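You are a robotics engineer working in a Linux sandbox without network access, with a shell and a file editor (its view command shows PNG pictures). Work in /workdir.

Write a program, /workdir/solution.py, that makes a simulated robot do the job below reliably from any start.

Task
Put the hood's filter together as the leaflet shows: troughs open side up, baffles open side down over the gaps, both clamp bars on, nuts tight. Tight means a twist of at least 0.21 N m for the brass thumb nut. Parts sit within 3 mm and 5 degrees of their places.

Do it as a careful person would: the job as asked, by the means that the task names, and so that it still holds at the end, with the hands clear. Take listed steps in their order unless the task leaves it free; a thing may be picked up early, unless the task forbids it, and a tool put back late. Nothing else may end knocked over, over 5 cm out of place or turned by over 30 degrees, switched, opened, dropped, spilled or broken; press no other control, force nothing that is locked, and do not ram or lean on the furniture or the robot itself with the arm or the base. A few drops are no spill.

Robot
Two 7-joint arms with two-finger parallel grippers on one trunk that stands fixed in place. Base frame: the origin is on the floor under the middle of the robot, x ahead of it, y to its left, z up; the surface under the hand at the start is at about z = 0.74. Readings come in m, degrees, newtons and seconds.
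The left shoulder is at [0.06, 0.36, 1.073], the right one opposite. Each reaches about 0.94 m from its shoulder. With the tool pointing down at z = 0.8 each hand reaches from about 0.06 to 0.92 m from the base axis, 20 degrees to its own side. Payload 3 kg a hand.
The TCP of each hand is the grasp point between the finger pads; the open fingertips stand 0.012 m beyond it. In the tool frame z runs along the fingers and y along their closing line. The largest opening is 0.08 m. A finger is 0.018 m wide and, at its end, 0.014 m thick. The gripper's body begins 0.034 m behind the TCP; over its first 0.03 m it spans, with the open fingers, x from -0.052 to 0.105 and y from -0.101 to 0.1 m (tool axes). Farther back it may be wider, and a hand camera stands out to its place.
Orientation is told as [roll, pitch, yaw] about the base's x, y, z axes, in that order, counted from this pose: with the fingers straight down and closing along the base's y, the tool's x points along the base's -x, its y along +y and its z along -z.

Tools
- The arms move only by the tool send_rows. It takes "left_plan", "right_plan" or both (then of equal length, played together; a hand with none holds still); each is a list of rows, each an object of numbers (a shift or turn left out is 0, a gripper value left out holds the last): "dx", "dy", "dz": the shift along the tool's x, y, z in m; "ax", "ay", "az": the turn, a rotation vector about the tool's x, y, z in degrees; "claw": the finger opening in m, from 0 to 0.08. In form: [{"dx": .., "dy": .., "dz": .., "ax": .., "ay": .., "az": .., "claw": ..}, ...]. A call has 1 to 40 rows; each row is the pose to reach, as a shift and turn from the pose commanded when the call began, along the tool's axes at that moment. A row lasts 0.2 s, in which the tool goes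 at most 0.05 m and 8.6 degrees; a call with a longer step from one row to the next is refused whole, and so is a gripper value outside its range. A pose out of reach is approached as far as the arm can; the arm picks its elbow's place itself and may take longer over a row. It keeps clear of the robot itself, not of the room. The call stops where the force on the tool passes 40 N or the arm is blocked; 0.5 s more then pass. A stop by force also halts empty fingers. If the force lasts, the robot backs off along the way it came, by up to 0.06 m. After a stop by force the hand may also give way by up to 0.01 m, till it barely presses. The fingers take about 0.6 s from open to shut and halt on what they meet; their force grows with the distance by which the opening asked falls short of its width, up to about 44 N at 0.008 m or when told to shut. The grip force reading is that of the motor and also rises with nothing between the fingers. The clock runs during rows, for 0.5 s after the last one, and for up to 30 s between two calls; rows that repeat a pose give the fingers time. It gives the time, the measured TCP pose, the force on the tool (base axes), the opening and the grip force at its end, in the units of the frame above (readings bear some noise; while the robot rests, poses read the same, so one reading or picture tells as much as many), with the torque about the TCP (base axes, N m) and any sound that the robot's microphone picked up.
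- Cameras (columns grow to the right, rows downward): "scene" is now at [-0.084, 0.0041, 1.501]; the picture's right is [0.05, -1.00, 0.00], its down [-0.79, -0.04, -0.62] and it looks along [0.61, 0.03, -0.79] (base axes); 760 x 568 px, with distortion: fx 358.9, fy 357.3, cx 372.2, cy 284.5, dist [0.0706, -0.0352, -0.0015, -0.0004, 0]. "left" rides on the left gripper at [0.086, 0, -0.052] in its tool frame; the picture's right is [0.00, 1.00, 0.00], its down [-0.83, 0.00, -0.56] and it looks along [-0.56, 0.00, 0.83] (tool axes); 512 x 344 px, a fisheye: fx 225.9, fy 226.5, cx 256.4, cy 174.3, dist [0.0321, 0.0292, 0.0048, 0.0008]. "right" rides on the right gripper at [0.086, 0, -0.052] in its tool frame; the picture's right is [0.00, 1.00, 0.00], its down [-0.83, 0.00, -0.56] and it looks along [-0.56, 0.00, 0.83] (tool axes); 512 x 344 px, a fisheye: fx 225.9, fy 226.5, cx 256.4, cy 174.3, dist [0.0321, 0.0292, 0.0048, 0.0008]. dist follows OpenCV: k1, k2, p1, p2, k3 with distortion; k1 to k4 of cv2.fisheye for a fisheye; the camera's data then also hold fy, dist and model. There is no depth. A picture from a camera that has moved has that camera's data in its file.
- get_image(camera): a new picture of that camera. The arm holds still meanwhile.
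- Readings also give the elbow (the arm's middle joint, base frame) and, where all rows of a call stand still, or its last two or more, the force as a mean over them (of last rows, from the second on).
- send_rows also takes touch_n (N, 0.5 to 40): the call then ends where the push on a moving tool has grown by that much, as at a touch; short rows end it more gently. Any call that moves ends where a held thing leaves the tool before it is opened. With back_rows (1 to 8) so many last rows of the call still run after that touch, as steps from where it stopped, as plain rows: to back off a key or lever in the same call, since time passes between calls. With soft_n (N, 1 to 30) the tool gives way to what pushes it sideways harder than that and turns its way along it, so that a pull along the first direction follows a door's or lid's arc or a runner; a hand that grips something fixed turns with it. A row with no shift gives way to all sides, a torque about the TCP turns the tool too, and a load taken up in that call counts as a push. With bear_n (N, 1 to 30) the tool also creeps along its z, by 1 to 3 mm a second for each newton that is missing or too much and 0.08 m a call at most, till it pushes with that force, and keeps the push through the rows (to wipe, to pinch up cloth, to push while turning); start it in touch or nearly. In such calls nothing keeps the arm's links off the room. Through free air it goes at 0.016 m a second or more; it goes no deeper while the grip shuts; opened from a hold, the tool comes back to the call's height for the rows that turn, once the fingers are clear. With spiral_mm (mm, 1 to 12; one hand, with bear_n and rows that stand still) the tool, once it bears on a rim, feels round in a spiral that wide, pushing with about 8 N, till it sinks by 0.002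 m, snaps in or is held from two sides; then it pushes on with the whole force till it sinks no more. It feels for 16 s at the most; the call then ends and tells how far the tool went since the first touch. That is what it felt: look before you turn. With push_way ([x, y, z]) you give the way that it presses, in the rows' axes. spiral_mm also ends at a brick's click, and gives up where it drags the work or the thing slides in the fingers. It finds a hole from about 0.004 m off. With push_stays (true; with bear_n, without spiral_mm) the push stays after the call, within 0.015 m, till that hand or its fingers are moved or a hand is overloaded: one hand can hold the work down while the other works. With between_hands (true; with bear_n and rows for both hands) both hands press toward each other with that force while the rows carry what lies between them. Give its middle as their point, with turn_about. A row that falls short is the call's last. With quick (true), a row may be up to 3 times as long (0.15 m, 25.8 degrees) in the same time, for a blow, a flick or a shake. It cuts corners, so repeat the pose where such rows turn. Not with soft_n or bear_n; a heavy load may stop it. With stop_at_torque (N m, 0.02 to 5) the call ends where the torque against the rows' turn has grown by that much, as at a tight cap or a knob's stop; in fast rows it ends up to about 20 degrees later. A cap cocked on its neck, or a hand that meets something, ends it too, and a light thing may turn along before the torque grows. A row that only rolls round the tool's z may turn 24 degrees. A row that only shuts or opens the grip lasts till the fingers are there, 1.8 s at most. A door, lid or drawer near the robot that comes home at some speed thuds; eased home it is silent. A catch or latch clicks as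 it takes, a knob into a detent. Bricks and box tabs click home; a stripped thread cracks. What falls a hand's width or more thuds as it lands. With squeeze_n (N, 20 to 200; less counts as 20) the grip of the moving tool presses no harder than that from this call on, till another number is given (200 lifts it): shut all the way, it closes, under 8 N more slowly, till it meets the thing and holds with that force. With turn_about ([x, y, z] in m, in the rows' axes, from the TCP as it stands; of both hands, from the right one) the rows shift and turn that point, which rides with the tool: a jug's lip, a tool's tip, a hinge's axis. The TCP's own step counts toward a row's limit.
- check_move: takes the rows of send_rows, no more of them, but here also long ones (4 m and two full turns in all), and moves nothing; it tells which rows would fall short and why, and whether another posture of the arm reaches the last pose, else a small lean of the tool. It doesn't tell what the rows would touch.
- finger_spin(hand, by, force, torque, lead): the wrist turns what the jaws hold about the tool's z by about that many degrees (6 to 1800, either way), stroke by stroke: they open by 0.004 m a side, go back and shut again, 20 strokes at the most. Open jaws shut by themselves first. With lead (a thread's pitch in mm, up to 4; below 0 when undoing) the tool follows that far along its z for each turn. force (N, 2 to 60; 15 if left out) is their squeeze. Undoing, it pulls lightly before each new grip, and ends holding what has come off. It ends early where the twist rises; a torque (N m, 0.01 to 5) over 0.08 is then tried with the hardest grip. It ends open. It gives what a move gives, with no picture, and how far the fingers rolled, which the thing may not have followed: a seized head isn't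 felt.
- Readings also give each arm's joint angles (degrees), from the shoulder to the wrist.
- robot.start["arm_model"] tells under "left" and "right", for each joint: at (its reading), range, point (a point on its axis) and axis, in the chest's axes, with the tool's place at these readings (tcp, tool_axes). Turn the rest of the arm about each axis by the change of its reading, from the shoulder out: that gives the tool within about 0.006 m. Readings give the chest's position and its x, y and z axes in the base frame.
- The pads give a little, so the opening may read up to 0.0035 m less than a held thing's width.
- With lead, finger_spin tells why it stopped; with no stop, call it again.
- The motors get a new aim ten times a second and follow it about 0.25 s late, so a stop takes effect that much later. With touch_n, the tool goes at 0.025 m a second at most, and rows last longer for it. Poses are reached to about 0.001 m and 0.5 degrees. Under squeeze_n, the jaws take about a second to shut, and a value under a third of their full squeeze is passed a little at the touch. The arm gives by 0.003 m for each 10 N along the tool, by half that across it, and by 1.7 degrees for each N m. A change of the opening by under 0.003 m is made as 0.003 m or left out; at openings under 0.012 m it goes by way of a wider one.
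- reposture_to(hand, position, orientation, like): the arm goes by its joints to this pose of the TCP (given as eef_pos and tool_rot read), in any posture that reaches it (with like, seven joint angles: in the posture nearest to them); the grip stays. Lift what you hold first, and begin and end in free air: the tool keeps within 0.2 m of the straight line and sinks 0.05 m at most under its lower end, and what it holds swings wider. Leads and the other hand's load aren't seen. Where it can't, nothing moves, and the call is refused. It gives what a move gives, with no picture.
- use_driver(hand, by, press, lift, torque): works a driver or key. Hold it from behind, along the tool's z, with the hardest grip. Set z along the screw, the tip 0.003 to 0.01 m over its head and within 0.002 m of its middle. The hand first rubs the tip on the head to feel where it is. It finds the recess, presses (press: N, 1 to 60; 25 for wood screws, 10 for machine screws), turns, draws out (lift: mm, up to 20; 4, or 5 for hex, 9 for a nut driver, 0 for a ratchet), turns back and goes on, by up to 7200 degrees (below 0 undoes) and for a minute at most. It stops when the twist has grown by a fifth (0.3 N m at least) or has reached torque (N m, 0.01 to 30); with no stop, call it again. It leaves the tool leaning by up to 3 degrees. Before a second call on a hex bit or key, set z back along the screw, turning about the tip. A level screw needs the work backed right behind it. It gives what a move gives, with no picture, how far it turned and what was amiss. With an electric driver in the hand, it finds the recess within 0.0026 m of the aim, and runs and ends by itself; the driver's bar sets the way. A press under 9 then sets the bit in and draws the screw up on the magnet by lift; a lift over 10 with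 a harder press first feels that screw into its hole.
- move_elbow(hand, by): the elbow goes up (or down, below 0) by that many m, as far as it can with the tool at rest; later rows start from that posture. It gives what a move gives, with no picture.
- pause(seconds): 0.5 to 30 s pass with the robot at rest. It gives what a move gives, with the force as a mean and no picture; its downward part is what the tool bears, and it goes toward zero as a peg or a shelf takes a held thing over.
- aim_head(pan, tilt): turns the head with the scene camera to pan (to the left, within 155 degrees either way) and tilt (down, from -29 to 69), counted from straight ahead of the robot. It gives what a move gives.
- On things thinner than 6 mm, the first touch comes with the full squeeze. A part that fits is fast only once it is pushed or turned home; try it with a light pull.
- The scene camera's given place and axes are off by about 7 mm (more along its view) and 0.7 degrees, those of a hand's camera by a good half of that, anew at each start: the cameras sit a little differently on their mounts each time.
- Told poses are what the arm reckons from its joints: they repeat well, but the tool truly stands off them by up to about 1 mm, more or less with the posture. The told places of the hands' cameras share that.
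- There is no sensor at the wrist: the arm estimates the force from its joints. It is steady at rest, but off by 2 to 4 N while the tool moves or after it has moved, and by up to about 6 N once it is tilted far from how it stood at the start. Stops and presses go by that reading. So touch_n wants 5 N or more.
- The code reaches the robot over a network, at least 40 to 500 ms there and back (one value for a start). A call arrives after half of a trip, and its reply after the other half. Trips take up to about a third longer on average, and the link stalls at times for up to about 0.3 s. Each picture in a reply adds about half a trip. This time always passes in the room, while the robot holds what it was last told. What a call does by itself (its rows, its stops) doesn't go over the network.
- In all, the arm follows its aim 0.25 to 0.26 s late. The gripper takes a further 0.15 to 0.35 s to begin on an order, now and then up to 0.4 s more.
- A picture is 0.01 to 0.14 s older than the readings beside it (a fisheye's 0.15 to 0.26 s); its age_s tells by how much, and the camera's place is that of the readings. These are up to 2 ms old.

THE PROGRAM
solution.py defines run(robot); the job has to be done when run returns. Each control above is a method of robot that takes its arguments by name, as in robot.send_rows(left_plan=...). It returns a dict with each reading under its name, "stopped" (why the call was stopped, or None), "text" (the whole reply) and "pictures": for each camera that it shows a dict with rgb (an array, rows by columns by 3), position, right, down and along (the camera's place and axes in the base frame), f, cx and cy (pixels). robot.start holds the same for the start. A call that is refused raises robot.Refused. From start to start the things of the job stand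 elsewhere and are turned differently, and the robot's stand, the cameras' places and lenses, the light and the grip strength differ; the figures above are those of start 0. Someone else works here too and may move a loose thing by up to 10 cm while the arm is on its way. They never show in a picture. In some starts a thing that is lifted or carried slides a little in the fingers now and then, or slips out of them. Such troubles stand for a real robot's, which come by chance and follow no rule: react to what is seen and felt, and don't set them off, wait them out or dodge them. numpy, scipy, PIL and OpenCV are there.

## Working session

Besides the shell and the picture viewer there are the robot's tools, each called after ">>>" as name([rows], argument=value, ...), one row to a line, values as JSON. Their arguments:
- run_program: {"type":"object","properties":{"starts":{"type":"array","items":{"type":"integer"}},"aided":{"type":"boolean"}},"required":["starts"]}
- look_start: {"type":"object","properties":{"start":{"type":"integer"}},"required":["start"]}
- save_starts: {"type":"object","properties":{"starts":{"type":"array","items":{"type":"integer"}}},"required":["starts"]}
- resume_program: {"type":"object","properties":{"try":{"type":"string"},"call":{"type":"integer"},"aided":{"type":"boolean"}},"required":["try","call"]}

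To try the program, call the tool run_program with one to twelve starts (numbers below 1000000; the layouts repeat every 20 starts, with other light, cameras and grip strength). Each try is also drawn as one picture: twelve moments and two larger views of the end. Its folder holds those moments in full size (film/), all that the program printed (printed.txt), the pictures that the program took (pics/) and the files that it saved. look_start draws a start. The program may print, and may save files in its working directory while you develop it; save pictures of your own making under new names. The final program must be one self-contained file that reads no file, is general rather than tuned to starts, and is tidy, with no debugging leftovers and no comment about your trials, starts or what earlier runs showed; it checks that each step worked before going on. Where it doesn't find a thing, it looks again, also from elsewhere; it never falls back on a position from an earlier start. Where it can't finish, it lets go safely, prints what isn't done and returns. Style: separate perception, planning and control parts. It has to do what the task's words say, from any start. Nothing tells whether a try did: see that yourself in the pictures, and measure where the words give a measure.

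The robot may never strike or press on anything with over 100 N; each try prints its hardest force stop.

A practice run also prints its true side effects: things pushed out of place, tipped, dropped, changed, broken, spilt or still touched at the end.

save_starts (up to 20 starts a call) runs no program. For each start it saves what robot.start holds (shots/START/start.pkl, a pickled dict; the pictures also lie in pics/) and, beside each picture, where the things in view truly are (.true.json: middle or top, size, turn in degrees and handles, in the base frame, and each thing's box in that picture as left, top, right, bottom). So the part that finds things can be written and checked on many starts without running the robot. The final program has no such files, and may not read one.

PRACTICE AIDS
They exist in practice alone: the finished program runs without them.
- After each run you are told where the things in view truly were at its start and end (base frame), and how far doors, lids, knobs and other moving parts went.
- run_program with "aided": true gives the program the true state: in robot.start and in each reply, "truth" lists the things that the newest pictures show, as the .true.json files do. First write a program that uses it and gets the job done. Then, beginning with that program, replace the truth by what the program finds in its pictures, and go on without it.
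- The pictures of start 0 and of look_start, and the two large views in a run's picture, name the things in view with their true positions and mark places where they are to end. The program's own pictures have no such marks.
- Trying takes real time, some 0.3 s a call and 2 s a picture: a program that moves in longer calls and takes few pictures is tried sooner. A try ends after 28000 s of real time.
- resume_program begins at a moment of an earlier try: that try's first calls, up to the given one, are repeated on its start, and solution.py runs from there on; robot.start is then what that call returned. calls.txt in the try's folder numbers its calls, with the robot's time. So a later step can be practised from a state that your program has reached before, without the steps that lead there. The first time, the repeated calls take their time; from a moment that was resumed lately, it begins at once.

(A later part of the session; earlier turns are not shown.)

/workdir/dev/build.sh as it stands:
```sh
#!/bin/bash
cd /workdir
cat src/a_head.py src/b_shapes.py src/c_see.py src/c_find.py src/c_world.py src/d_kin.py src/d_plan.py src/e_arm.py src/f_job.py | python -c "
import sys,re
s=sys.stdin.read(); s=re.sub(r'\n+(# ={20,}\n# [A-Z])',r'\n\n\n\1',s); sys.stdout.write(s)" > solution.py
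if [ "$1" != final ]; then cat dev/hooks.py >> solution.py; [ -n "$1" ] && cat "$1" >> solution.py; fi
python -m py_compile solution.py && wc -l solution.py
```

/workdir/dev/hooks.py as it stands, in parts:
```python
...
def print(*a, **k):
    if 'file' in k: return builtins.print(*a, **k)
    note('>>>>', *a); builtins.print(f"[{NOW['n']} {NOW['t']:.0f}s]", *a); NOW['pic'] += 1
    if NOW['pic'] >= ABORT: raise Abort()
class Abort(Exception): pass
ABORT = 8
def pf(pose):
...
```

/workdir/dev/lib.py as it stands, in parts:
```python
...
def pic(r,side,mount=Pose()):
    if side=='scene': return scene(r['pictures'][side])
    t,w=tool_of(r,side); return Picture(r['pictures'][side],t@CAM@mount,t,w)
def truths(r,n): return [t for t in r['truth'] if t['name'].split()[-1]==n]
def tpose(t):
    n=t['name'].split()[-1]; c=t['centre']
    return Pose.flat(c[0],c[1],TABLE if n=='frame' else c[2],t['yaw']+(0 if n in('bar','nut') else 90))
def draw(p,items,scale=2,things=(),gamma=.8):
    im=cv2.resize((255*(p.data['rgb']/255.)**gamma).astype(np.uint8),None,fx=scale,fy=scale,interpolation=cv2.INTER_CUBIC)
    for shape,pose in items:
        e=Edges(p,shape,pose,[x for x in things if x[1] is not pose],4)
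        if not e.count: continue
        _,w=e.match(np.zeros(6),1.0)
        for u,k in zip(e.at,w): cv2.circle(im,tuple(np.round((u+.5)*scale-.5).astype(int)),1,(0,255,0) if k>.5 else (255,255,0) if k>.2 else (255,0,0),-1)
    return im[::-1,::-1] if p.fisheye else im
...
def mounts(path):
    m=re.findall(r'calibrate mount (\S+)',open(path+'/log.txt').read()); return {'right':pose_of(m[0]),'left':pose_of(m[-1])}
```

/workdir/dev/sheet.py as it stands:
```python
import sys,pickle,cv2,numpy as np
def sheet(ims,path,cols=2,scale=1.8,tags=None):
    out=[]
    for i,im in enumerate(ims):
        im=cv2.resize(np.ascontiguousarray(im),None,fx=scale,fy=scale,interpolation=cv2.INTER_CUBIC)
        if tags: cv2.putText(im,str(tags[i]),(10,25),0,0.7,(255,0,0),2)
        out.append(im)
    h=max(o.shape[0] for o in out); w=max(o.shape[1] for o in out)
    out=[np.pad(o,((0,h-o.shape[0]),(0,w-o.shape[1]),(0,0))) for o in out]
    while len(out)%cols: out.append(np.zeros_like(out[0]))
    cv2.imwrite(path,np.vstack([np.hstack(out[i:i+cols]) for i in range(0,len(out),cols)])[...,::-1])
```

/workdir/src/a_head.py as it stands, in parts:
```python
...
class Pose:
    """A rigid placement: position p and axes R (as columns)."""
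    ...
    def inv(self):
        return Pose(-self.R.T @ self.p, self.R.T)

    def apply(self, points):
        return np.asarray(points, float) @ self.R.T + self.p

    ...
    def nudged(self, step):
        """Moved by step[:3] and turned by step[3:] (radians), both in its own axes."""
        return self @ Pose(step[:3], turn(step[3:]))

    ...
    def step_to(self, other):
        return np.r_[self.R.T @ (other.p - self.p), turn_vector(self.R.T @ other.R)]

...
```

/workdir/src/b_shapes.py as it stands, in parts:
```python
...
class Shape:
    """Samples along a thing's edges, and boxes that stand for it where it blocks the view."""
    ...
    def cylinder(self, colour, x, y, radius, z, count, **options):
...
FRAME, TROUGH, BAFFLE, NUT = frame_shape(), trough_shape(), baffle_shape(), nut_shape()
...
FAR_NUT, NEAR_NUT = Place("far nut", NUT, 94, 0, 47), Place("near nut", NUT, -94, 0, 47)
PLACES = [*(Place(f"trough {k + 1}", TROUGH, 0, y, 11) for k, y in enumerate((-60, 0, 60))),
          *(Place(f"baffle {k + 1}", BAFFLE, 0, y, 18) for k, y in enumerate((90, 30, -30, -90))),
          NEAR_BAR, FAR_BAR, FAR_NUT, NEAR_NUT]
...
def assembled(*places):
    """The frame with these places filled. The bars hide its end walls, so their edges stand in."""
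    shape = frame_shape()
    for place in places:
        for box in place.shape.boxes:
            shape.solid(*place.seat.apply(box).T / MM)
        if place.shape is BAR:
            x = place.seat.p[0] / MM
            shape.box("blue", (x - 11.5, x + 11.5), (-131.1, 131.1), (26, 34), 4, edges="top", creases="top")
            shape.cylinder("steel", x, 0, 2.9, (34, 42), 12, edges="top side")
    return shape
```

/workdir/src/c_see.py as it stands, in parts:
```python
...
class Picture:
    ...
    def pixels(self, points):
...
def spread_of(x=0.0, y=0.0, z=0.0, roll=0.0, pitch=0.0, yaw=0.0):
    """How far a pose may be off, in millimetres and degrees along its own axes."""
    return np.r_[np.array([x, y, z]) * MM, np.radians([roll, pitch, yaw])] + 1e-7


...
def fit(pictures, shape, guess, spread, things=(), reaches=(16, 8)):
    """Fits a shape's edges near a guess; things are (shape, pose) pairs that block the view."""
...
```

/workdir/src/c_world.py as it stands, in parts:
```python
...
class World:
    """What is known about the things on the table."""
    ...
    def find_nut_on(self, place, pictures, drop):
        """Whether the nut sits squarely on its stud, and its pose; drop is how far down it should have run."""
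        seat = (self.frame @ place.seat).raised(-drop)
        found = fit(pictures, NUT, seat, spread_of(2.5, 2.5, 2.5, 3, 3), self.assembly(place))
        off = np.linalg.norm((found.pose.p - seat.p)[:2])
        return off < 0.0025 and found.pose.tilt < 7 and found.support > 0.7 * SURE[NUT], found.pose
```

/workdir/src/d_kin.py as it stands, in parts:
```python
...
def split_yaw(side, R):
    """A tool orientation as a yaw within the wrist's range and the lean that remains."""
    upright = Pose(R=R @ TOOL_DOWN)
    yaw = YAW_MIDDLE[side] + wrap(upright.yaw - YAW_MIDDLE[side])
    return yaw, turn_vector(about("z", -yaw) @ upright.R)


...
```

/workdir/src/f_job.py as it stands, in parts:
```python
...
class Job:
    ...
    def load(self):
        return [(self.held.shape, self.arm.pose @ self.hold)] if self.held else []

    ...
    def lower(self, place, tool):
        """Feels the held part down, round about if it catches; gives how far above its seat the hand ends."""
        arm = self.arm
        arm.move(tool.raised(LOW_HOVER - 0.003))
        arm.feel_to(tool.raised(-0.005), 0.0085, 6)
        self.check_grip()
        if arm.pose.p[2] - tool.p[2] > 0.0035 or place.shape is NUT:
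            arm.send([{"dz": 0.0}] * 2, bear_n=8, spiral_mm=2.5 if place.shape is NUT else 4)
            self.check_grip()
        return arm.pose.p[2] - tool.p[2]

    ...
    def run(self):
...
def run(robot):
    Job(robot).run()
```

```bash
cd /workdir && cat > dev/t25.py <<'E'
from lib import *
M=mounts('runs/013_start0'); ims=[]; tags=[]
for run,idx in(('006_start0',range(10)),('007_start0',range(14))):
    S=pickle.load(open(f'runs/{run}/shots.pkl','rb'))
    for i in idx:
        r=S[i][-1]; p=pic(r,'left',M['left']); F=truths(r,'frame')
        if not F: continue
        F=tpose(F[0]); W=World(); W.seated=list(PLACES[:9]); W.frame=F.nudged(spread_of(3,-3,0,0,0,.8))
        near=[t for t in truths(r,'nut') if np.linalg.norm(t['centre']-(F@NEAR_NUT.seat).p)<.008]
        if near: W.seated.append(NEAR_NUT)
        f=fit([p],assembled(*W.seated),W.frame,spread_of(4,4,.8,.25,.25,1.2)); W.frame=f.pose
        o=f'{run[:3]}:{i} tool {np.round((F.inv()@p.tool).p*1000)} {split_yaw("left",p.tool.R)[0]:.0f} sup {f.support:.2f}/{f.count} err {np.round(F.step_to(f.pose)[[0,1,2,5]]*[1e3,1e3,1e3,57.3],1)} sd {np.round(np.sqrt(np.diag(f.covariance))[:2]*1000,2)}'
        it=[(assembled(*W.seated),f.pose)]
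        if near:
            ok,q=W.find_nut_on(NEAR_NUT,[p],.003); o+=f' nut {ok} {np.round((q.p-near[0]["centre"])*1000,1)} T{q.tilt:.1f}'; it.append((NUT,q))
        print(o)
        if (run[2],i) in(('6',1),('7',0),('7',4),('7',9)): ims.append(draw(p,it,2)); tags.append(f'{run[2]}:{i}')
sheet(ims,'tmp/a.png',scale=.75,tags=tags)
E
python dev/t25.py
```

```text
006:0 tool [-168.  383.  155.] -0 sup 0.78/367 err [ 2.2 -1.8 -0.9  0.2] sd [0.73 1.07]
006:1 tool [-95.   0. 111.] 5 sup 0.60/301 err [ 2.3 -0.8 -1.6 -0. ] sd [0.29 0.24]
006:2 tool [-96.   0.  91.] 5 sup 0.62/296 err [ 2.6 -0.5 -1.4 -0.1] sd [0.31 0.21]
006:3 tool [-96.  -0.  91.] 5 sup 0.63/295 err [ 2.6 -0.5 -1.4 -0.1] sd [0.3  0.21]
006:4 tool [-95.   0. 151.] 5 sup 0.62/328 err [ 2.4 -1.1 -1.6  0. ] sd [0.32 0.25]
006:5 tool [-172.  437.  151.] 0 sup 0.81/298 err [ 0.5 -1.8 -0.8 -0.1] sd [0.92 1.31]
006:6 tool [ 94.   1. 109.] 5 sup 0.80/199 err [ 1.3  0.4 -0.6  0.2] sd [0.15 0.3 ]
006:7 tool [95.  1. 89.] 5 sup 0.71/195 err [ 1.5  0.3 -0.9  0.2] sd [0.17 0.34]
006:8 tool [95.  1. 89.] 5 sup 0.73/195 err [ 1.6  0.3 -0.8  0.2] sd [0.17 0.35]
006:9 tool [ 94.   1. 149.] 5 sup 0.81/204 err [ 1.2  0.3 -0.5  0.2] sd [0.16 0.31]
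007:0 tool [-167.  383.  107.] -0 sup 0.77/231 err [ 1.6 -2.  -0.6  0.1] sd [1.15 1.53]
007:1 tool [-94.  -1.  66.] 5 sup 0.60/299 err [ 2.9 -1.2 -1.  -0.2] sd [0.28 0.24]
007:2 tool [-93.  -0.  56.] 5 sup 0.62/210 err [ 3.5 -2.2 -1.1  0.2] sd [0.36 0.45] nut True [ 1.8 -0.7 -0. ] T1.1
007:3 tool [-92.   1.  55.] -175 sup 0.59/156 err [-0.7 -0.4 -0.6 -0.5] sd [0.22 0.77] nut True [-1.7  0.1 -0.2] T0.9
007:4 tool [-93.  -1.  53.] -176 sup 0.59/153 err [-0.8 -1.2 -0.8  0.2] sd [0.24 0.74] nut True [-1.1  0.2 -0. ] T0.9
007:5 tool [-93.  -0.  51.] 83 sup 0.53/232 err [ 1.5  1.2 -0.   0.2] sd [0.12 0.53] nut True [1.2 0.6 0. ] T1.3
007:6 tool [-93.  -0.  51.] -144 sup 0.65/106 err [-0.2 -1.3 -0.3  0.1] sd [0.26 0.75] nut True [-0.7 -0.1  0.5] T1.5
007:7 tool [-94.   0. 111.] -144 sup 0.80/175 err [-0.  -0.3 -0.3  0.4] sd [0.16 0.49] nut True [-1.2 -0.3 -0.3] T0.4
007:8 tool [-175.  432.  108.] -0 sup 0.79/202 err [ 2.4 -2.6 -0.4  0.2] sd [1.31 1.68] nut False [ 1.8 -2.3  2.6] T0.1
007:9 tool [99.  1. 65.] 6 sup 0.65/188 err [ 1.7 -0.4 -0.7  0.5] sd [0.19 0.37] nut False [ 0.8 -0.7  1.9] T0.3
007:10 tool [99.  2. 58.] 6 sup 0.61/174 err [ 1.4 -0.3 -0.4  0.4] sd [0.21 0.39] nut False [ 0.5 -0.5  2.3] T0.2
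007:11 tool [99.  2. 56.] -25 sup 0.70/153 err [ 1.3 -1.1 -0.5  0.4] sd [0.2  0.69] nut False [ 0.5 -1.4  2.2] T0.3
007:12 tool [ 99.   2. 115.] -25 sup 0.81/198 err [ 1.  -1.1 -0.5  0.4] sd [0.15 0.32] nut False [ 0.2 -1.3  2.3] T0.1
007:13 tool [116. -11.  75.] -96 sup 0.62/251 err [-0.2  0.8 -0.2  0.3] sd [0.21 0.53] nut True [-0.2 -0.9  0.6] T1.4
```

View /workdir/tmp/a.png

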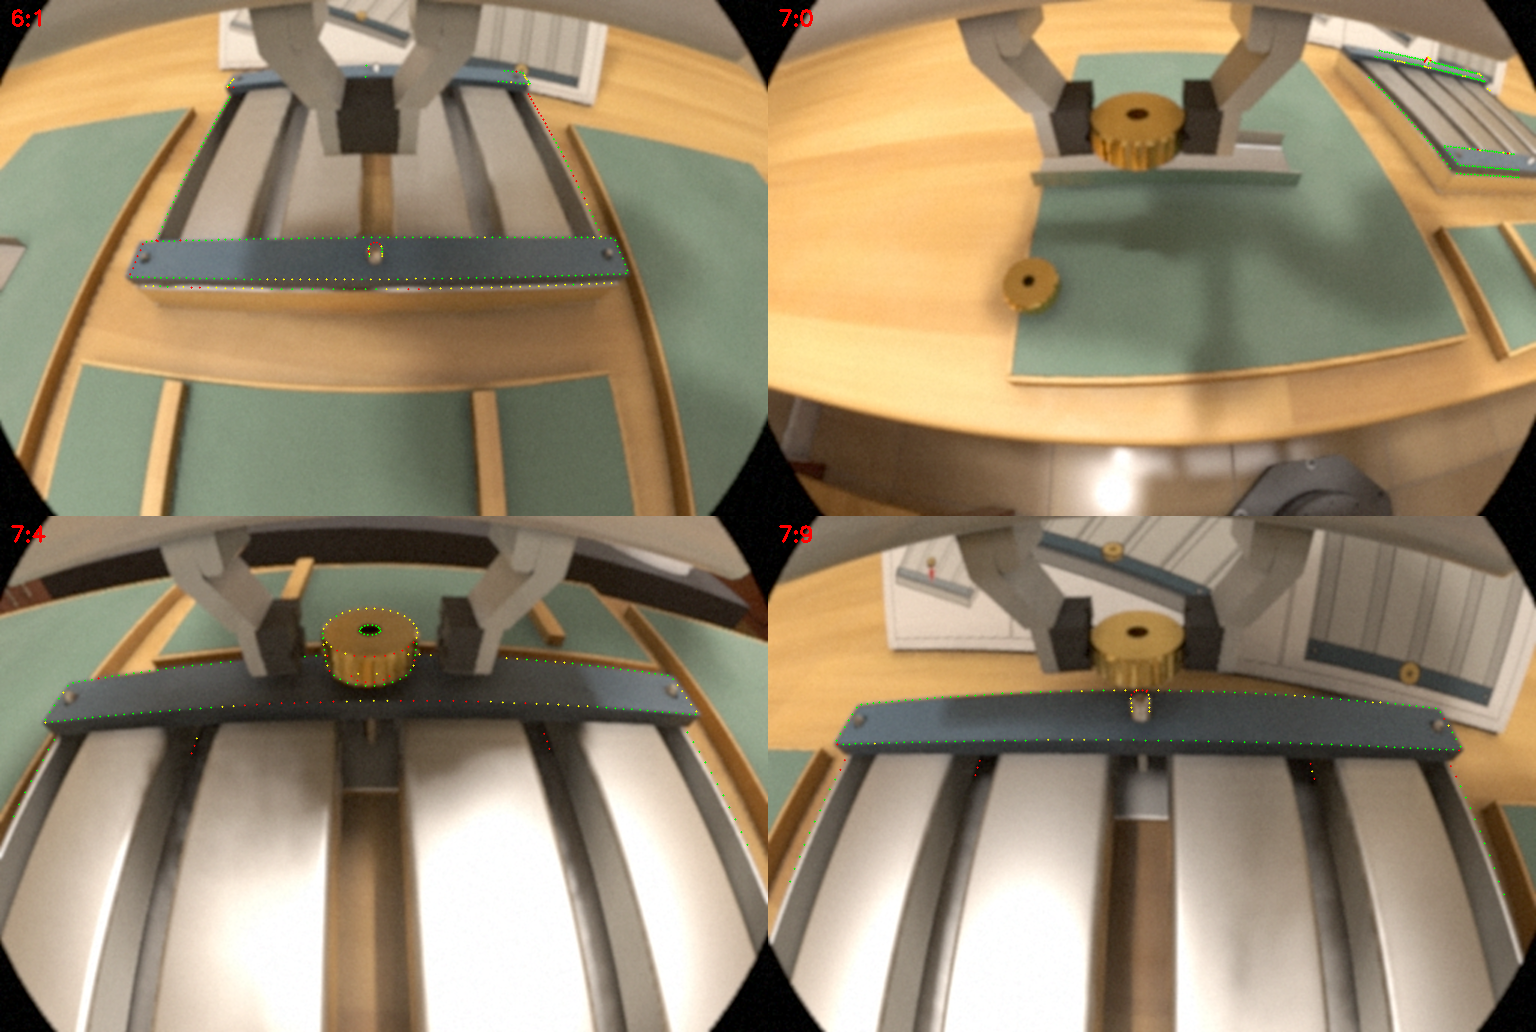

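```bash
cd /workdir && sed -i 's/(-131.1, 131.1), (26, 34), 4, edges="top", creases="top")/(-131.1, 131.1), (26, 34), 4, edges="top foot", creases="top")/' src/b_shapes.py && cat >> dev/t25.py <<'E'
S=pickle.load(open(f'runs/006_start0/shots.pkl','rb')); ims=[]
for i in(2,7):
    r=S[i][-1]; p=pic(r,'left',M['left']); F=tpose(truths(r,'frame')[0]); sh=assembled(*PLACES[:9])
    f=fit([p],sh,F,spread_of(4,4,.8,.25,.25,1.2)); im=draw(p,[(sh,f.pose)],5); ims.append(im[640:1140,900:2400])
sheet([np.concatenate(ims)],'tmp/a.png',scale=1)
E
python dev/t25.py | cut -c1-130 | sed -n '2,4p;7,9p;12,18p;20,21p'
```

```text
006:1 tool [-95.   0. 111.] 5 sup 0.57/378 err [ 2.4 -0.8 -1.6 -0. ] sd [0.28 0.24]
006:2 tool [-96.   0.  91.] 5 sup 0.58/366 err [ 2.5 -0.6 -1.3 -0.1] sd [0.3  0.21]
006:3 tool [-96.  -0.  91.] 5 sup 0.58/365 err [ 2.4 -0.5 -1.4 -0.1] sd [0.29 0.21]
006:6 tool [ 94.   1. 109.] 5 sup 0.77/265 err [ 1.5  0.4 -0.6  0.1] sd [0.14 0.29]
006:7 tool [95.  1. 89.] 5 sup 0.70/261 err [ 1.6  0.4 -0.9  0.2] sd [0.15 0.33]
006:8 tool [95.  1. 89.] 5 sup 0.70/261 err [ 1.7  0.2 -0.8  0.2] sd [0.15 0.34]
007:1 tool [-94.  -1.  66.] 5 sup 0.56/393 err [ 2.7 -1.1 -0.8 -0.2] sd [0.28 0.24]
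007:2 tool [-93.  -0.  56.] 5 sup 0.54/304 err [ 3.7 -2.2 -0.6  0.3] sd [0.3  0.43] nut True [ 1.9 -0.7 -0.1] T1.0
007:3 tool [-92.   1.  55.] -175 sup 0.51/222 err [-0.8 -0.3 -0.6 -0.5] sd [0.2  0.75] nut True [-1.6  0.2 -0.2] T1.0
007:4 tool [-93.  -1.  53.] -176 sup 0.51/219 err [-0.9 -1.1 -0.8  0.3] sd [0.21 0.72] nut True [-1.2  0.1 -0. ] T0.8
007:5 tool [-93.  -0.  51.] 83 sup 0.54/319 err [ 1.6  1.3 -0.   0.2] sd [0.1  0.52] nut True [ 1.1  0.9 -0.1] T1.1
007:6 tool [-93.  -0.  51.] -144 sup 0.54/158 err [-0.2 -1.1 -0.3  0.2] sd [0.22 0.73] nut True [-0.7 -0.1  0.5] T1.4
007:7 tool [-94.   0. 111.] -144 sup 0.70/241 err [-0.1 -0.3 -0.4  0.4] sd [0.15 0.48] nut True [-1.2 -0.3 -0.3] T0.3
007:9 tool [99.  1. 65.] 6 sup 0.66/254 err [ 1.8 -0.3 -0.7  0.4] sd [0.16 0.35] nut False [ 0.9 -0.5  1.9] T0.2
007:10 tool [99.  2. 58.] 6 sup 0.62/240 err [ 1.5 -0.2 -0.4  0.4] sd [0.18 0.38] nut False [ 0.7 -0.4  2.2] T0.2
```

View /workdir/tmp/a.png

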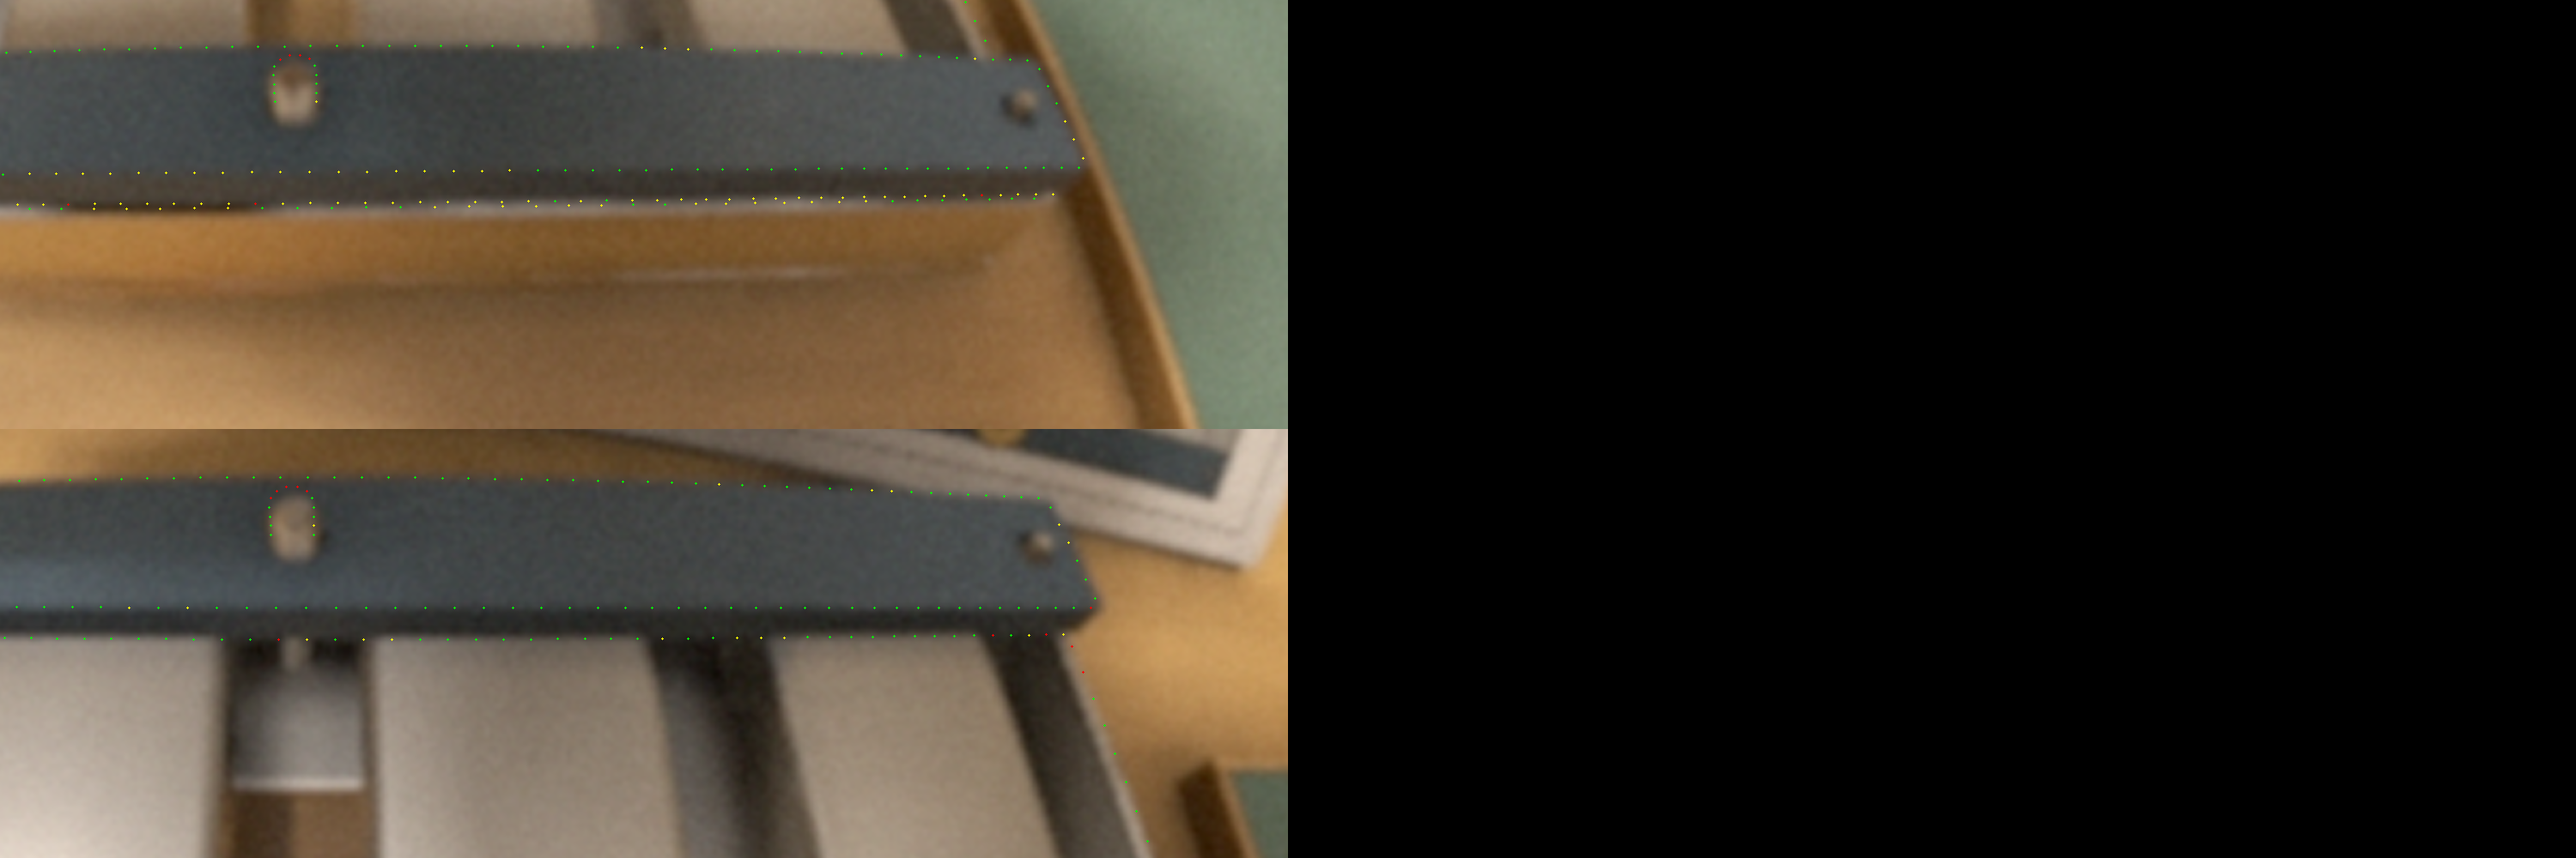

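```bash
cd /workdir && cat > dev/t26.py <<'E'
from lib import *
M=mounts('runs/013_start0'); ims=[]
def stud(top,r):
    s=Shape('stud'); s.cylinder('steel',0,0,r,(34,top),16); return s
for top,r in((41,2.9),(42,2.9),(41.3,3.1)):
  o=f'{top},{r}:'; sh=stud(top,r)
  for run,idx in(('006_start0',(1,2,4,6,7,9)),('007_start0',(1,9,12))):
    S=pickle.load(open(f'runs/{run}/shots.pkl','rb'))
    for i in idx:
        r=S[i][-1]; p=pic(r,'left',M['left']); F=tpose(truths(r,'frame')[0]); A=assembled(*PLACES[:9])
        f=fit([p],A,F,spread_of(4,4,.8,.25,.25,1.2)); x=.094*np.sign((F.inv()@p.tool).p[0])
        g=fit([p],sh,f.pose@Pose((x,0,0)),spread_of(1.2,1.2),reaches=(5,)); e=(F@Pose((x,0,0))).step_to(g.pose)*1000; d=(f.pose@Pose((x,0,0))).step_to(g.pose)*1000
        o+=f' [{e[0]:.1f},{e[1]:.1f},{e[2]:.1f} d{d[0]:.1f},{d[1]:.1f} s{g.support:.2f}/{g.count}]'
        if top==41:
            u=p.pixels(g.pose.apply([0,0,.037])); im=draw(p,[(sh,g.pose)],10); c=(np.array([512,344])-u)*10; ims.append(im[int(c[1])-120:int(c[1])+120,int(c[0])-85:int(c[0])+85])
  print(o)
cv2.imwrite('tmp/a.png',np.concatenate(ims,1)[...,::-1])
E
python dev/t26.py
```

```text
41,2.9: [2.3,-0.2,-1.5 d-0.1,0.4 s0.56/24] [2.8,-0.0,-1.6 d0.3,0.3 s0.47/24] [2.2,-0.6,-2.1 d-0.4,0.6 s0.74/24] [0.7,0.6,-0.4 d-0.8,-0.1 s0.83/24] [1.1,0.4,-0.4 d-0.5,-0.2 s0.62/24] [1.1,0.2,-0.5 d-0.2,-0.4 s0.56/24] [2.5,-0.5,-1.3 d-0.2,0.3 s0.37/24] [1.3,0.3,-0.3 d-0.5,-0.1 s0.45/24] [0.9,-0.5,-0.3 d-0.2,-0.1 s0.66/24]
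42,2.9: [2.5,-0.2,-1.5 d0.1,0.5 s0.51/24] [3.0,-0.1,-1.6 d0.5,0.3 s0.46/24] [2.2,-0.6,-2.1 d-0.5,0.6 s0.68/24] [0.6,0.5,-0.4 d-0.8,-0.1 s0.74/24] [1.4,0.5,-0.4 d-0.3,-0.1 s0.56/24] [1.9,0.1,-0.5 d0.5,-0.5 s0.50/24] [2.5,-0.5,-1.3 d-0.2,0.3 s0.36/24] [1.4,0.3,-0.3 d-0.4,-0.1 s0.40/24] [1.1,-0.6,-0.3 d0.1,-0.2 s0.57/24]
41.3,3.1: [2.6,-0.2,-1.5 d0.3,0.5 s0.55/24] [3.1,-0.1,-1.6 d0.6,0.3 s0.48/24] [2.3,-0.7,-2.1 d-0.4,0.5 s0.68/24] [0.9,0.5,-0.4 d-0.6,-0.2 s0.71/24] [1.5,0.5,-0.4 d-0.1,-0.1 s0.53/24] [2.0,0.5,-0.5 d0.7,-0.1 s0.44/24] [2.7,-0.5,-1.3 d0.0,0.3 s0.36/24] [1.5,0.3,-0.3 d-0.3,-0.2 s0.40/24] [1.2,-0.7,-0.3 d0.2,-0.3 s0.54/24]
```

View /workdir/tmp/a.png

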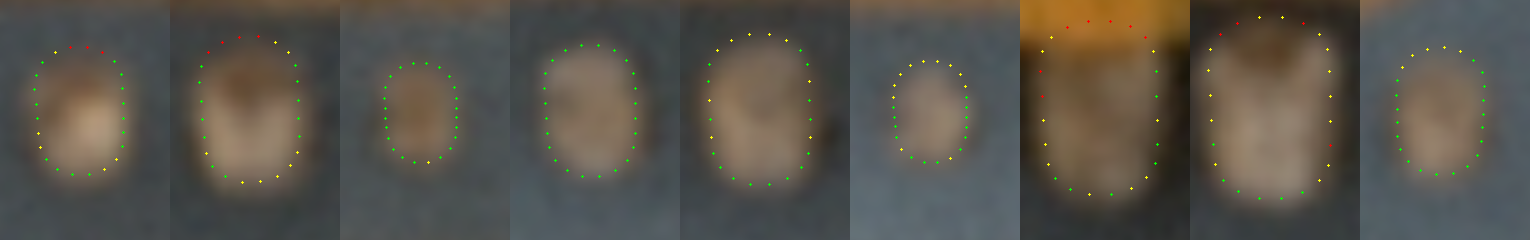

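```bash
cd /workdir && sed -i 's/shape.cylinder("steel", x, 0, 2.9, (34, 42), 12, edges="top side")/shape.cylinder("steel", x, 0, 3.0, (34, 40), 16, edges="side")/' src/b_shapes.py && sed -i 's/spiral_mm=2.5 if place.shape is NUT else 4)/spiral_mm=4)/' src/f_job.py && dev/build.sh && python -m pyflakes solution.py 2>/dev/null | head; grep -n "seat_of\|confirm(\|misfit(\|AMID\|\.given\|self.candidates\|contents(" src/*.py; sed -i 's/^ABORT = 8/ABORT = 6/' dev/hooks.py; dev/build.sh
```

```text
1799 solution.py
src/c_see.py:264:    def misfit(x):
1799 solution.py
```

>>> run_program(starts=[0,16,3,13,1,4], aided=true)

```text
start 0: the program ran to its end; ended at 577 s after 399 calls; force stops 0; side effects: none; picture: runs/014_start0/film.png
truly, at the start (base frame, m): filter frame middle [0.543, 0.028, 0.761], turned -85.0 degrees; short steel trough middle [0.576, 0.304, 0.759], turned -6.0 degrees; short steel trough middle [0.495, 0.332, 0.759], turned 2.0 degrees; short steel trough middle [0.418, 0.324, 0.759], turned 4.0 degrees; long steel baffle middle [0.652, -0.33, 0.757], turned -52.0 degrees; long steel baffle middle [0.499, -0.27, 0.76], turned 1.0 degrees; long steel baffle middle [0.422, -0.267, 0.76], turned 0.0 degrees; long steel baffle middle [0.35, -0.29, 0.76], turned -178.0 degrees; blue clamp bar middle [0.317, 0.032, 0.764], turned -85.0 degrees; blue clamp bar middle [0.372, 0.037, 0.764], turned -85.0 degrees; brass thumb nut middle [0.334, 0.448, 0.759], turned -118.0 degrees; brass thumb nut middle [0.342, 0.395, 0.759], turned -71.0 degrees; filter leaflet middle [0.793, 0.013, 0.873], turned -96.0 degrees; trough board middle [0.457, 0.335, 0.746], turned -88.0 degrees; baffle board middle [0.461, -0.266, 0.746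], turned -89.0 degrees; clamp bar board middle [0.344, 0.035, 0.75], turned -85.0 degrees
truly, at the end (base frame, m): filter frame middle [0.543, 0.027, 0.761], turned -85.0 degrees; short steel trough middle [0.537, 0.086, 0.751], turned 95.0 degrees; short steel trough middle [0.548, -0.033, 0.751], turned 95.0 degrees; short steel trough middle [0.544, 0.027, 0.751], turned 95.0 degrees; long steel baffle middle [0.552, -0.063, 0.758], turned -85.0 degrees; long steel baffle middle [0.54, 0.058, 0.758], turned -85.0 degrees; long steel baffle middle [0.535, 0.117, 0.758], turned 95.0 degrees; long steel baffle middle [0.546, -0.002, 0.758], turned 95.0 degrees; blue clamp bar middle [0.636, 0.035, 0.77], turned -85.0 degrees; blue clamp bar middle [0.449, 0.018, 0.77], turned -85.0 degrees; brass thumb nut middle [0.334, 0.448, 0.759], turned -118.0 degrees; brass thumb nut middle [0.342, 0.395, 0.759], turned -71.0 degrees; trough board middle [0.457, 0.335, 0.746], turned -88.0 degrees; teal t-shirt middle [0.595, -0.598, 0.762], its own corners (two of the hem, then the upper outer ends) [[0.618, -0.649, 0.743], [0.589, -0.594, 0.742], [0.657, -0.566, 0.741], [0.48, -0.642, 0.741]], the middle of its top edge [0.56, -0.553, 0.742], 22% lying open; baffle board middle [0.461, -0.266, 0.746], turned -89.0 degrees; clamp bar board middle [0.344, 0.035, 0.75], turned -85.0 degrees
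[317 465s] Trying again: the fingers do not get down beside the nut.
[333 488s] Trying again: the fingers do not get down beside the nut.
[350 511s] Trying again: the fingers do not get down beside the nut.
[367 534s] Trying again: the fingers do not get down beside the nut.
[383 556s] Trying again: the fingers do not get down beside the nut.
[399 577s] Trying again: the fingers do not get down beside the nut.

start 16: the program ran to its end; ended at 1138 s after 494 calls; force stops 0; side effects: none; picture: runs/014_start16/film.png
truly, at the start (base frame, m): filter frame middle [0.651, 0.034, 0.761], turned -86.0 degrees; short steel trough middle [0.685, 0.33, 0.759], turned -2.0 degrees; short steel trough middle [0.608, 0.325, 0.759], turned 0.0 degrees; short steel trough middle [0.483, 0.255, 0.759], turned 68.0 degrees; long steel baffle middle [0.767, -0.283, 0.757], turned -61.0 degrees; long steel baffle middle [0.608, -0.274, 0.76], turned 0.0 degrees; long steel baffle middle [0.531, -0.27, 0.76], turned -1.0 degrees; long steel baffle middle [0.454, -0.274, 0.76], turned -2.0 degrees; blue clamp bar middle [0.428, 0.024, 0.764], turned -93.0 degrees; blue clamp bar middle [0.484, 0.021, 0.764], turned -93.0 degrees; brass thumb nut middle [0.521, 0.345, 0.759], turned -163.0 degrees; brass thumb nut middle [0.448, 0.401, 0.759], turned 124.0 degrees; baffle board middle [0.57, -0.27, 0.746], turned -90.0 degrees; trough board middle [0.57, 0.33, 0.746], turned -90.0 degrees; clamp bar board middle [0.456, 0.023, 0.75], turned -93.0 degrees
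truly, at the end (base frame, m): filter frame middle [0.622, 0.041, 0.761], turned -89.0 degrees; short steel trough middle [0.622, 0.1, 0.751], turned 91.0 degrees; short steel trough middle [0.623, 0.041, 0.751], turned 91.0 degrees; short steel trough middle [0.624, -0.019, 0.751], turned 91.0 degrees; long steel baffle middle [0.624, -0.049, 0.758], turned -89.0 degrees; long steel baffle middle [0.622, 0.131, 0.758], turned -89.0 degrees; long steel baffle middle [0.623, 0.071, 0.758], turned 91.0 degrees; long steel baffle middle [0.623, 0.011, 0.758], turned -89.0 degrees; blue clamp bar middle [0.716, 0.042, 0.77], turned 91.0 degrees; blue clamp bar middle [0.53, 0.039, 0.771], turned -89.0 degrees; brass thumb nut middle [0.716, 0.042, 0.781], turned 165.0 degrees; brass thumb nut middle [0.448, 0.401, 0.759], turned 124.0 degrees; filter leaflet middle [0.884, 0.07, 0.873], turned -91.0 degrees; clamp bar board middle [0.453, 0.023, 0.75], turned -92.0 degrees; teal t-shirt middle [0.695, -0.598, 0.762], its own corners (two of the hem, then the upper outer ends) [[0.718, -0.649, 0.743], [0.689, -0.594, 0.742], [0.757, -0.566, 0.741], [0.58, -0.642, 0.741]], the middle of its top edge [0.66, -0.553, 0.742], 22% lying open; baffle board middle [0.573, -0.27, 0.746], turned -90.0 degrees
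[408 879s] Trying again: the far nut does not come tight.
[458 1062s] Trying again: the nut is not where it was seen.
[467 1080s] Trying again: the nut is not where it was seen.
[476 1099s] Trying again: the nut is not where it was seen.
[485 1118s] Trying again: the nut is not where it was seen.
[494 1138s] Trying again: the nut is not where it was seen.

start 3: the program ran to its end; ended at 554 s after 356 calls; force stops 0; side effects: none; picture: runs/014_start3/film.png
truly, at the start (base frame, m): filter frame middle [0.649, 0.088, 0.761], turned -87.0 degrees; short steel trough middle [0.685, 0.38, 0.759], turned -2.0 degrees; short steel trough middle [0.608, 0.375, 0.759], turned 0.0 degrees; short steel trough middle [0.531, 0.37, 0.759], turned 2.0 degrees; long steel baffle middle [0.69, -0.256, 0.76], turned -170.0 degrees; long steel baffle middle [0.605, -0.219, 0.76], turned -1.0 degrees; long steel baffle middle [0.528, -0.214, 0.76], turned -2.0 degrees; long steel baffle middle [0.44, -0.294, 0.76], turned 1.0 degrees; blue clamp bar middle [0.427, 0.081, 0.764], turned -93.0 degrees; blue clamp bar middle [0.483, 0.078, 0.764], turned -93.0 degrees; brass thumb nut middle [0.392, 0.374, 0.753], turned 82.0 degrees; brass thumb nut middle [0.398, 0.28, 0.753], turned 118.0 degrees; baffle board middle [0.567, -0.214, 0.746], turned -91.0 degrees; trough board middle [0.57, 0.38, 0.746], turned -90.0 degrees; clamp bar board middle [0.455, 0.08, 0.75], turned -93.0 degrees; teal t-shirt middle [0.696, -0.548, 0.762], its own corners (two of the hem, then the upper outer ends) [[0.719, -0.598, 0.743], [0.69, -0.544, 0.742], [0.757, -0.515, 0.741], [0.58, -0.592, 0.741]], the middle of its top edge [0.66, -0.502, 0.742], 22% lying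 open
truly, at the end (base frame, m): filter frame middle [0.65, 0.088, 0.761], turned -87.0 degrees; short steel trough middle [0.647, 0.147, 0.751], turned 93.0 degrees; short steel trough middle [0.65, 0.087, 0.751], turned 93.0 degrees; short steel trough middle [0.654, 0.027, 0.751], turned 93.0 degrees; long steel baffle middle [0.656, -0.002, 0.758], turned 93.0 degrees; long steel baffle middle [0.646, 0.178, 0.758], turned -87.0 degrees; long steel baffle middle [0.649, 0.117, 0.758], turned -87.0 degrees; long steel baffle middle [0.652, 0.058, 0.758], turned -87.0 degrees; blue clamp bar middle [0.557, 0.083, 0.77], turned -87.0 degrees; blue clamp bar middle [0.589, 0.106, 0.77], turned -91.0 degrees; brass thumb nut middle [0.392, 0.374, 0.753], turned 82.0 degrees; brass thumb nut middle [0.398, 0.281, 0.753], turned 118.0 degrees; clamp bar board middle [0.455, 0.08, 0.75], turned -93.0 degrees; baffle board middle [0.567, -0.214, 0.746], turned -91.0 degrees; trough board middle [0.57, 0.38, 0.746], turned -90.0 degrees
[150 232s] Trying again: the baffle is not in good reach of the left hand.
[193 292s] Trying again: the fingers did not shut on the baffle as planned.
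[298 426s] Trying again: the bar slipped out of the fingers.
[304 431s] Trying again: the bar is not where it was seen.
[330 492s] Trying again: no bar is in sight and in reach.
[356 554s] Trying again: no bar is in sight and in reach.

start 13: the program ran to its end; ended at 1187 s after 577 calls; force stops 0; side effects: none; picture: runs/014_start13/film.png
truly, at the start (base frame, m): filter frame middle [0.496, 0.038, 0.761], turned -97.0 degrees; short steel trough middle [0.537, 0.413, 0.759], turned 14.0 degrees; short steel trough middle [0.456, 0.332, 0.759], turned 1.0 degrees; short steel trough middle [0.379, 0.325, 0.759], turned 3.0 degrees; long steel baffle middle [0.58, -0.314, 0.754], turned -175.0 degrees; long steel baffle middle [0.457, -0.273, 0.76], turned 4.0 degrees; long steel baffle middle [0.38, -0.274, 0.76], turned 3.0 degrees; long steel baffle middle [0.303, -0.283, 0.76], turned 2.0 degrees; blue clamp bar middle [0.269, 0.037, 0.764], turned -91.0 degrees; blue clamp bar middle [0.325, 0.036, 0.764], turned -91.0 degrees; brass thumb nut middle [0.321, 0.376, 0.759], turned 164.0 degrees; brass thumb nut middle [0.257, 0.355, 0.759], turned 151.0 degrees; trough board middle [0.418, 0.336, 0.746], turned -89.0 degrees; filter leaflet middle [0.772, 0.046, 0.873], turned -83.0 degrees; baffle board middle [0.419, -0.271, 0.746], turned -86.0 degrees; clamp bar board middle [0.297, 0.037, 0.75], turned -91.0 degrees
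truly, at the end (base frame, m): filter frame middle [0.487, 0.044, 0.761], turned -96.0 degrees; short steel trough middle [0.493, 0.104, 0.751], turned 84.0 degrees; short steel trough middle [0.481, -0.017, 0.751], turned 84.0 degrees; short steel trough middle [0.487, 0.044, 0.751], turned 84.0 degrees; long steel baffle middle [0.479, -0.045, 0.758], turned 84.0 degrees; long steel baffle middle [0.49, 0.074, 0.758], turned -96.0 degrees; long steel baffle middle [0.497, 0.134, 0.758], turned 84.0 degrees; long steel baffle middle [0.485, 0.014, 0.758], turned 84.0 degrees; blue clamp bar middle [0.581, 0.034, 0.77], turned -96.0 degrees; blue clamp bar middle [0.395, 0.053, 0.77], turned -96.0 degrees; brass thumb nut middle [0.394, 0.053, 0.781], turned 165.0 degrees; brass thumb nut middle [0.58, 0.034, 0.781], turned 81.0 degrees; teal t-shirt middle [0.545, -0.598, 0.762], its own corners (two of the hem, then the upper outer ends) [[0.568, -0.649, 0.743], [0.539, -0.594, 0.742], [0.607, -0.566, 0.741], [0.43, -0.642, 0.741]], the middle of its top edge [0.51, -0.553, 0.742], 22% lying open; trough board middle [0.418, 0.336, 0.746], turned -89.0 degrees; baffle board middle [0.419, -0.271, 0.746], turned -86.0 degrees
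[144 226s] Trying again: the baffle slipped out of the fingers.
[164 258s] Trying again: the baffle is not in good reach of the right hand.
[172 278s] Trying again: the baffle is not in good reach of the left hand.
[432 809s] Trying again: the nut is not where it was seen.
[507 931s] Trying again: the near nut is not on its stud.
[577 1187s] The filter is assembled.

start 1: the program ran to its end; ended at 164 s after 109 calls; force stops 0; side effects: none; picture: runs/014_start1/film.png
truly, at the start (base frame, m): filter frame middle [0.643, 0.034, 0.761], turned -90.0 degrees; short steel trough middle [0.685, 0.33, 0.759], turned -2.0 degrees; short steel trough middle [0.607, 0.381, 0.759], turned 7.0 degrees; short steel trough middle [0.455, 0.432, 0.759], turned 114.0 degrees; long steel baffle middle [0.741, -0.367, 0.754], turned 4.0 degrees; long steel baffle middle [0.605, -0.35, 0.76], turned -176.0 degrees; long steel baffle middle [0.519, -0.313, 0.76], turned 5.0 degrees; long steel baffle middle [0.399, -0.342, 0.754], turned -167.0 degrees; blue clamp bar middle [0.414, 0.031, 0.764], turned -92.0 degrees; blue clamp bar middle [0.47, 0.03, 0.764], turned -92.0 degrees; brass thumb nut middle [0.514, 0.234, 0.759], turned -158.0 degrees; brass thumb nut middle [0.463, 0.336, 0.759], turned -60.0 degrees; baffle board middle [0.557, -0.309, 0.746], turned -84.0 degrees; trough board middle [0.57, 0.33, 0.746], turned -90.0 degrees; clamp bar board middle [0.442, 0.031, 0.75], turned -92.0 degrees; filter leaflet middle [0.897, 0.012, 0.873], turned -88.0 degrees
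truly, at the end (base frame, m): filter frame middle [0.644, 0.034, 0.761], turned -90.0 degrees; short steel trough middle [0.645, -0.027, 0.751], turned 90.0 degrees; short steel trough middle [0.607, 0.381, 0.759], turned 7.0 degrees; short steel trough middle [0.644, 0.033, 0.751], turned 90.0 degrees; long steel baffle middle [0.741, -0.367, 0.754], turned 4.0 degrees; long steel baffle middle [0.605, -0.35, 0.76], turned -176.0 degrees; long steel baffle middle [0.519, -0.313, 0.76], turned 5.0 degrees; long steel baffle middle [0.399, -0.342, 0.754], turned -167.0 degrees; blue clamp bar middle [0.414, 0.031, 0.764], turned -92.0 degrees; blue clamp bar middle [0.47, 0.03, 0.764], turned -92.0 degrees; brass thumb nut middle [0.514, 0.234, 0.759], turned -158.0 degrees; brass thumb nut middle [0.463, 0.336, 0.759], turned -60.0 degrees; baffle board middle [0.557, -0.309, 0.746], turned -84.0 degrees; teal t-shirt middle [0.695, -0.598, 0.762], its own corners (two of the hem, then the upper outer ends) [[0.718, -0.649, 0.743], [0.689, -0.594, 0.742], [0.757, -0.566, 0.741], [0.58, -0.642, 0.741]], the middle of its top edge [0.66, -0.553, 0.742], 22% lying open; trough board middle [0.57, 0.33, 0.746], turned -90.0 degrees; filter leaflet middle [0.897, 0.012, 0.873], turned -88.0 degrees
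[31 56s] Trying again: what looked like a trough is a baffle.
[91 134s] Trying again: what looked like a trough is a baffle.
[96 143s] Trying again: what looked like a trough is a baffle.
[100 148s] Trying again: what looked like a trough is a baffle.
[104 153s] Trying again: what looked like a trough is a baffle.
[109 164s] Trying again: what looked like a trough is a baffle.

start 4: the program ran to its end; ended at 966 s after 487 calls; force stops 0; side effects: none; picture: runs/014_start4/film.png
truly, at the start (base frame, m): filter frame middle [0.64, -0.02, 0.761], turned -90.0 degrees; short steel trough middle [0.681, 0.271, 0.759], turned -8.0 degrees; short steel trough middle [0.601, 0.298, 0.759], turned -1.0 degrees; short steel trough middle [0.467, 0.388, 0.759], turned 81.0 degrees; long steel baffle middle [0.766, -0.36, 0.748], turned 175.0 degrees; long steel baffle middle [0.601, -0.324, 0.76], turned 4.0 degrees; long steel baffle middle [0.524, -0.325, 0.76], turned 3.0 degrees; long steel baffle middle [0.433, -0.394, 0.76], turned 173.0 degrees; blue clamp bar middle [0.428, -0.02, 0.764], turned -90.0 degrees; blue clamp bar middle [0.484, -0.02, 0.764], turned -90.0 degrees; brass thumb nut middle [0.442, 0.22, 0.759], turned 33.0 degrees; brass thumb nut middle [0.533, 0.241, 0.759], turned -16.0 degrees; trough board middle [0.567, 0.282, 0.746], turned -96.0 degrees; baffle board middle [0.562, -0.323, 0.746], turned -86.0 degrees; clamp bar board middle [0.456, -0.02, 0.75], turned -90.0 degrees
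truly, at the end (base frame, m): filter frame middle [0.625, -0.017, 0.761], turned -93.0 degrees; short steel trough middle [0.63, 0.043, 0.751], turned 87.0 degrees; short steel trough middle [0.623, -0.078, 0.751], turned 87.0 degrees; short steel trough middle [0.626, -0.018, 0.751], turned 87.0 degrees; long steel baffle middle [0.621, -0.107, 0.758], turned -94.0 degrees; long steel baffle middle [0.628, 0.013, 0.758], turned -93.0 degrees; long steel baffle middle [0.632, 0.073, 0.758], turned -93.0 degrees; long steel baffle middle [0.624, -0.047, 0.758], turned 86.0 degrees; blue clamp bar middle [0.719, -0.023, 0.77], turned -94.0 degrees; blue clamp bar middle [0.533, -0.012, 0.77], turned -93.0 degrees; brass thumb nut middle [0.532, -0.011, 0.786], turned 69.0 degrees; brass thumb nut middle [0.719, -0.023, 0.781], turned 169.0 degrees; clamp bar board middle [0.456, -0.02, 0.75], turned -90.0 degrees; trough board middle [0.567, 0.282, 0.746], turned -96.0 degrees; baffle board middle [0.562, -0.323, 0.746], turned -86.0 degrees; filter leaflet middle [0.878, -0.019, 0.873], turned -93.0 degrees
[221 375s] Trying again: the fingers do not get down beside the baffle.
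[232 390s] Trying again: the fingers do not get down beside the baffle.
[243 405s] Trying again: the fingers do not get down beside the baffle.
[254 420s] Trying again: the fingers do not get down beside the baffle.
[440 861s] Trying again: the nut is not where it was seen.
[487 966s] Trying again: the near nut is not on its stud.
```

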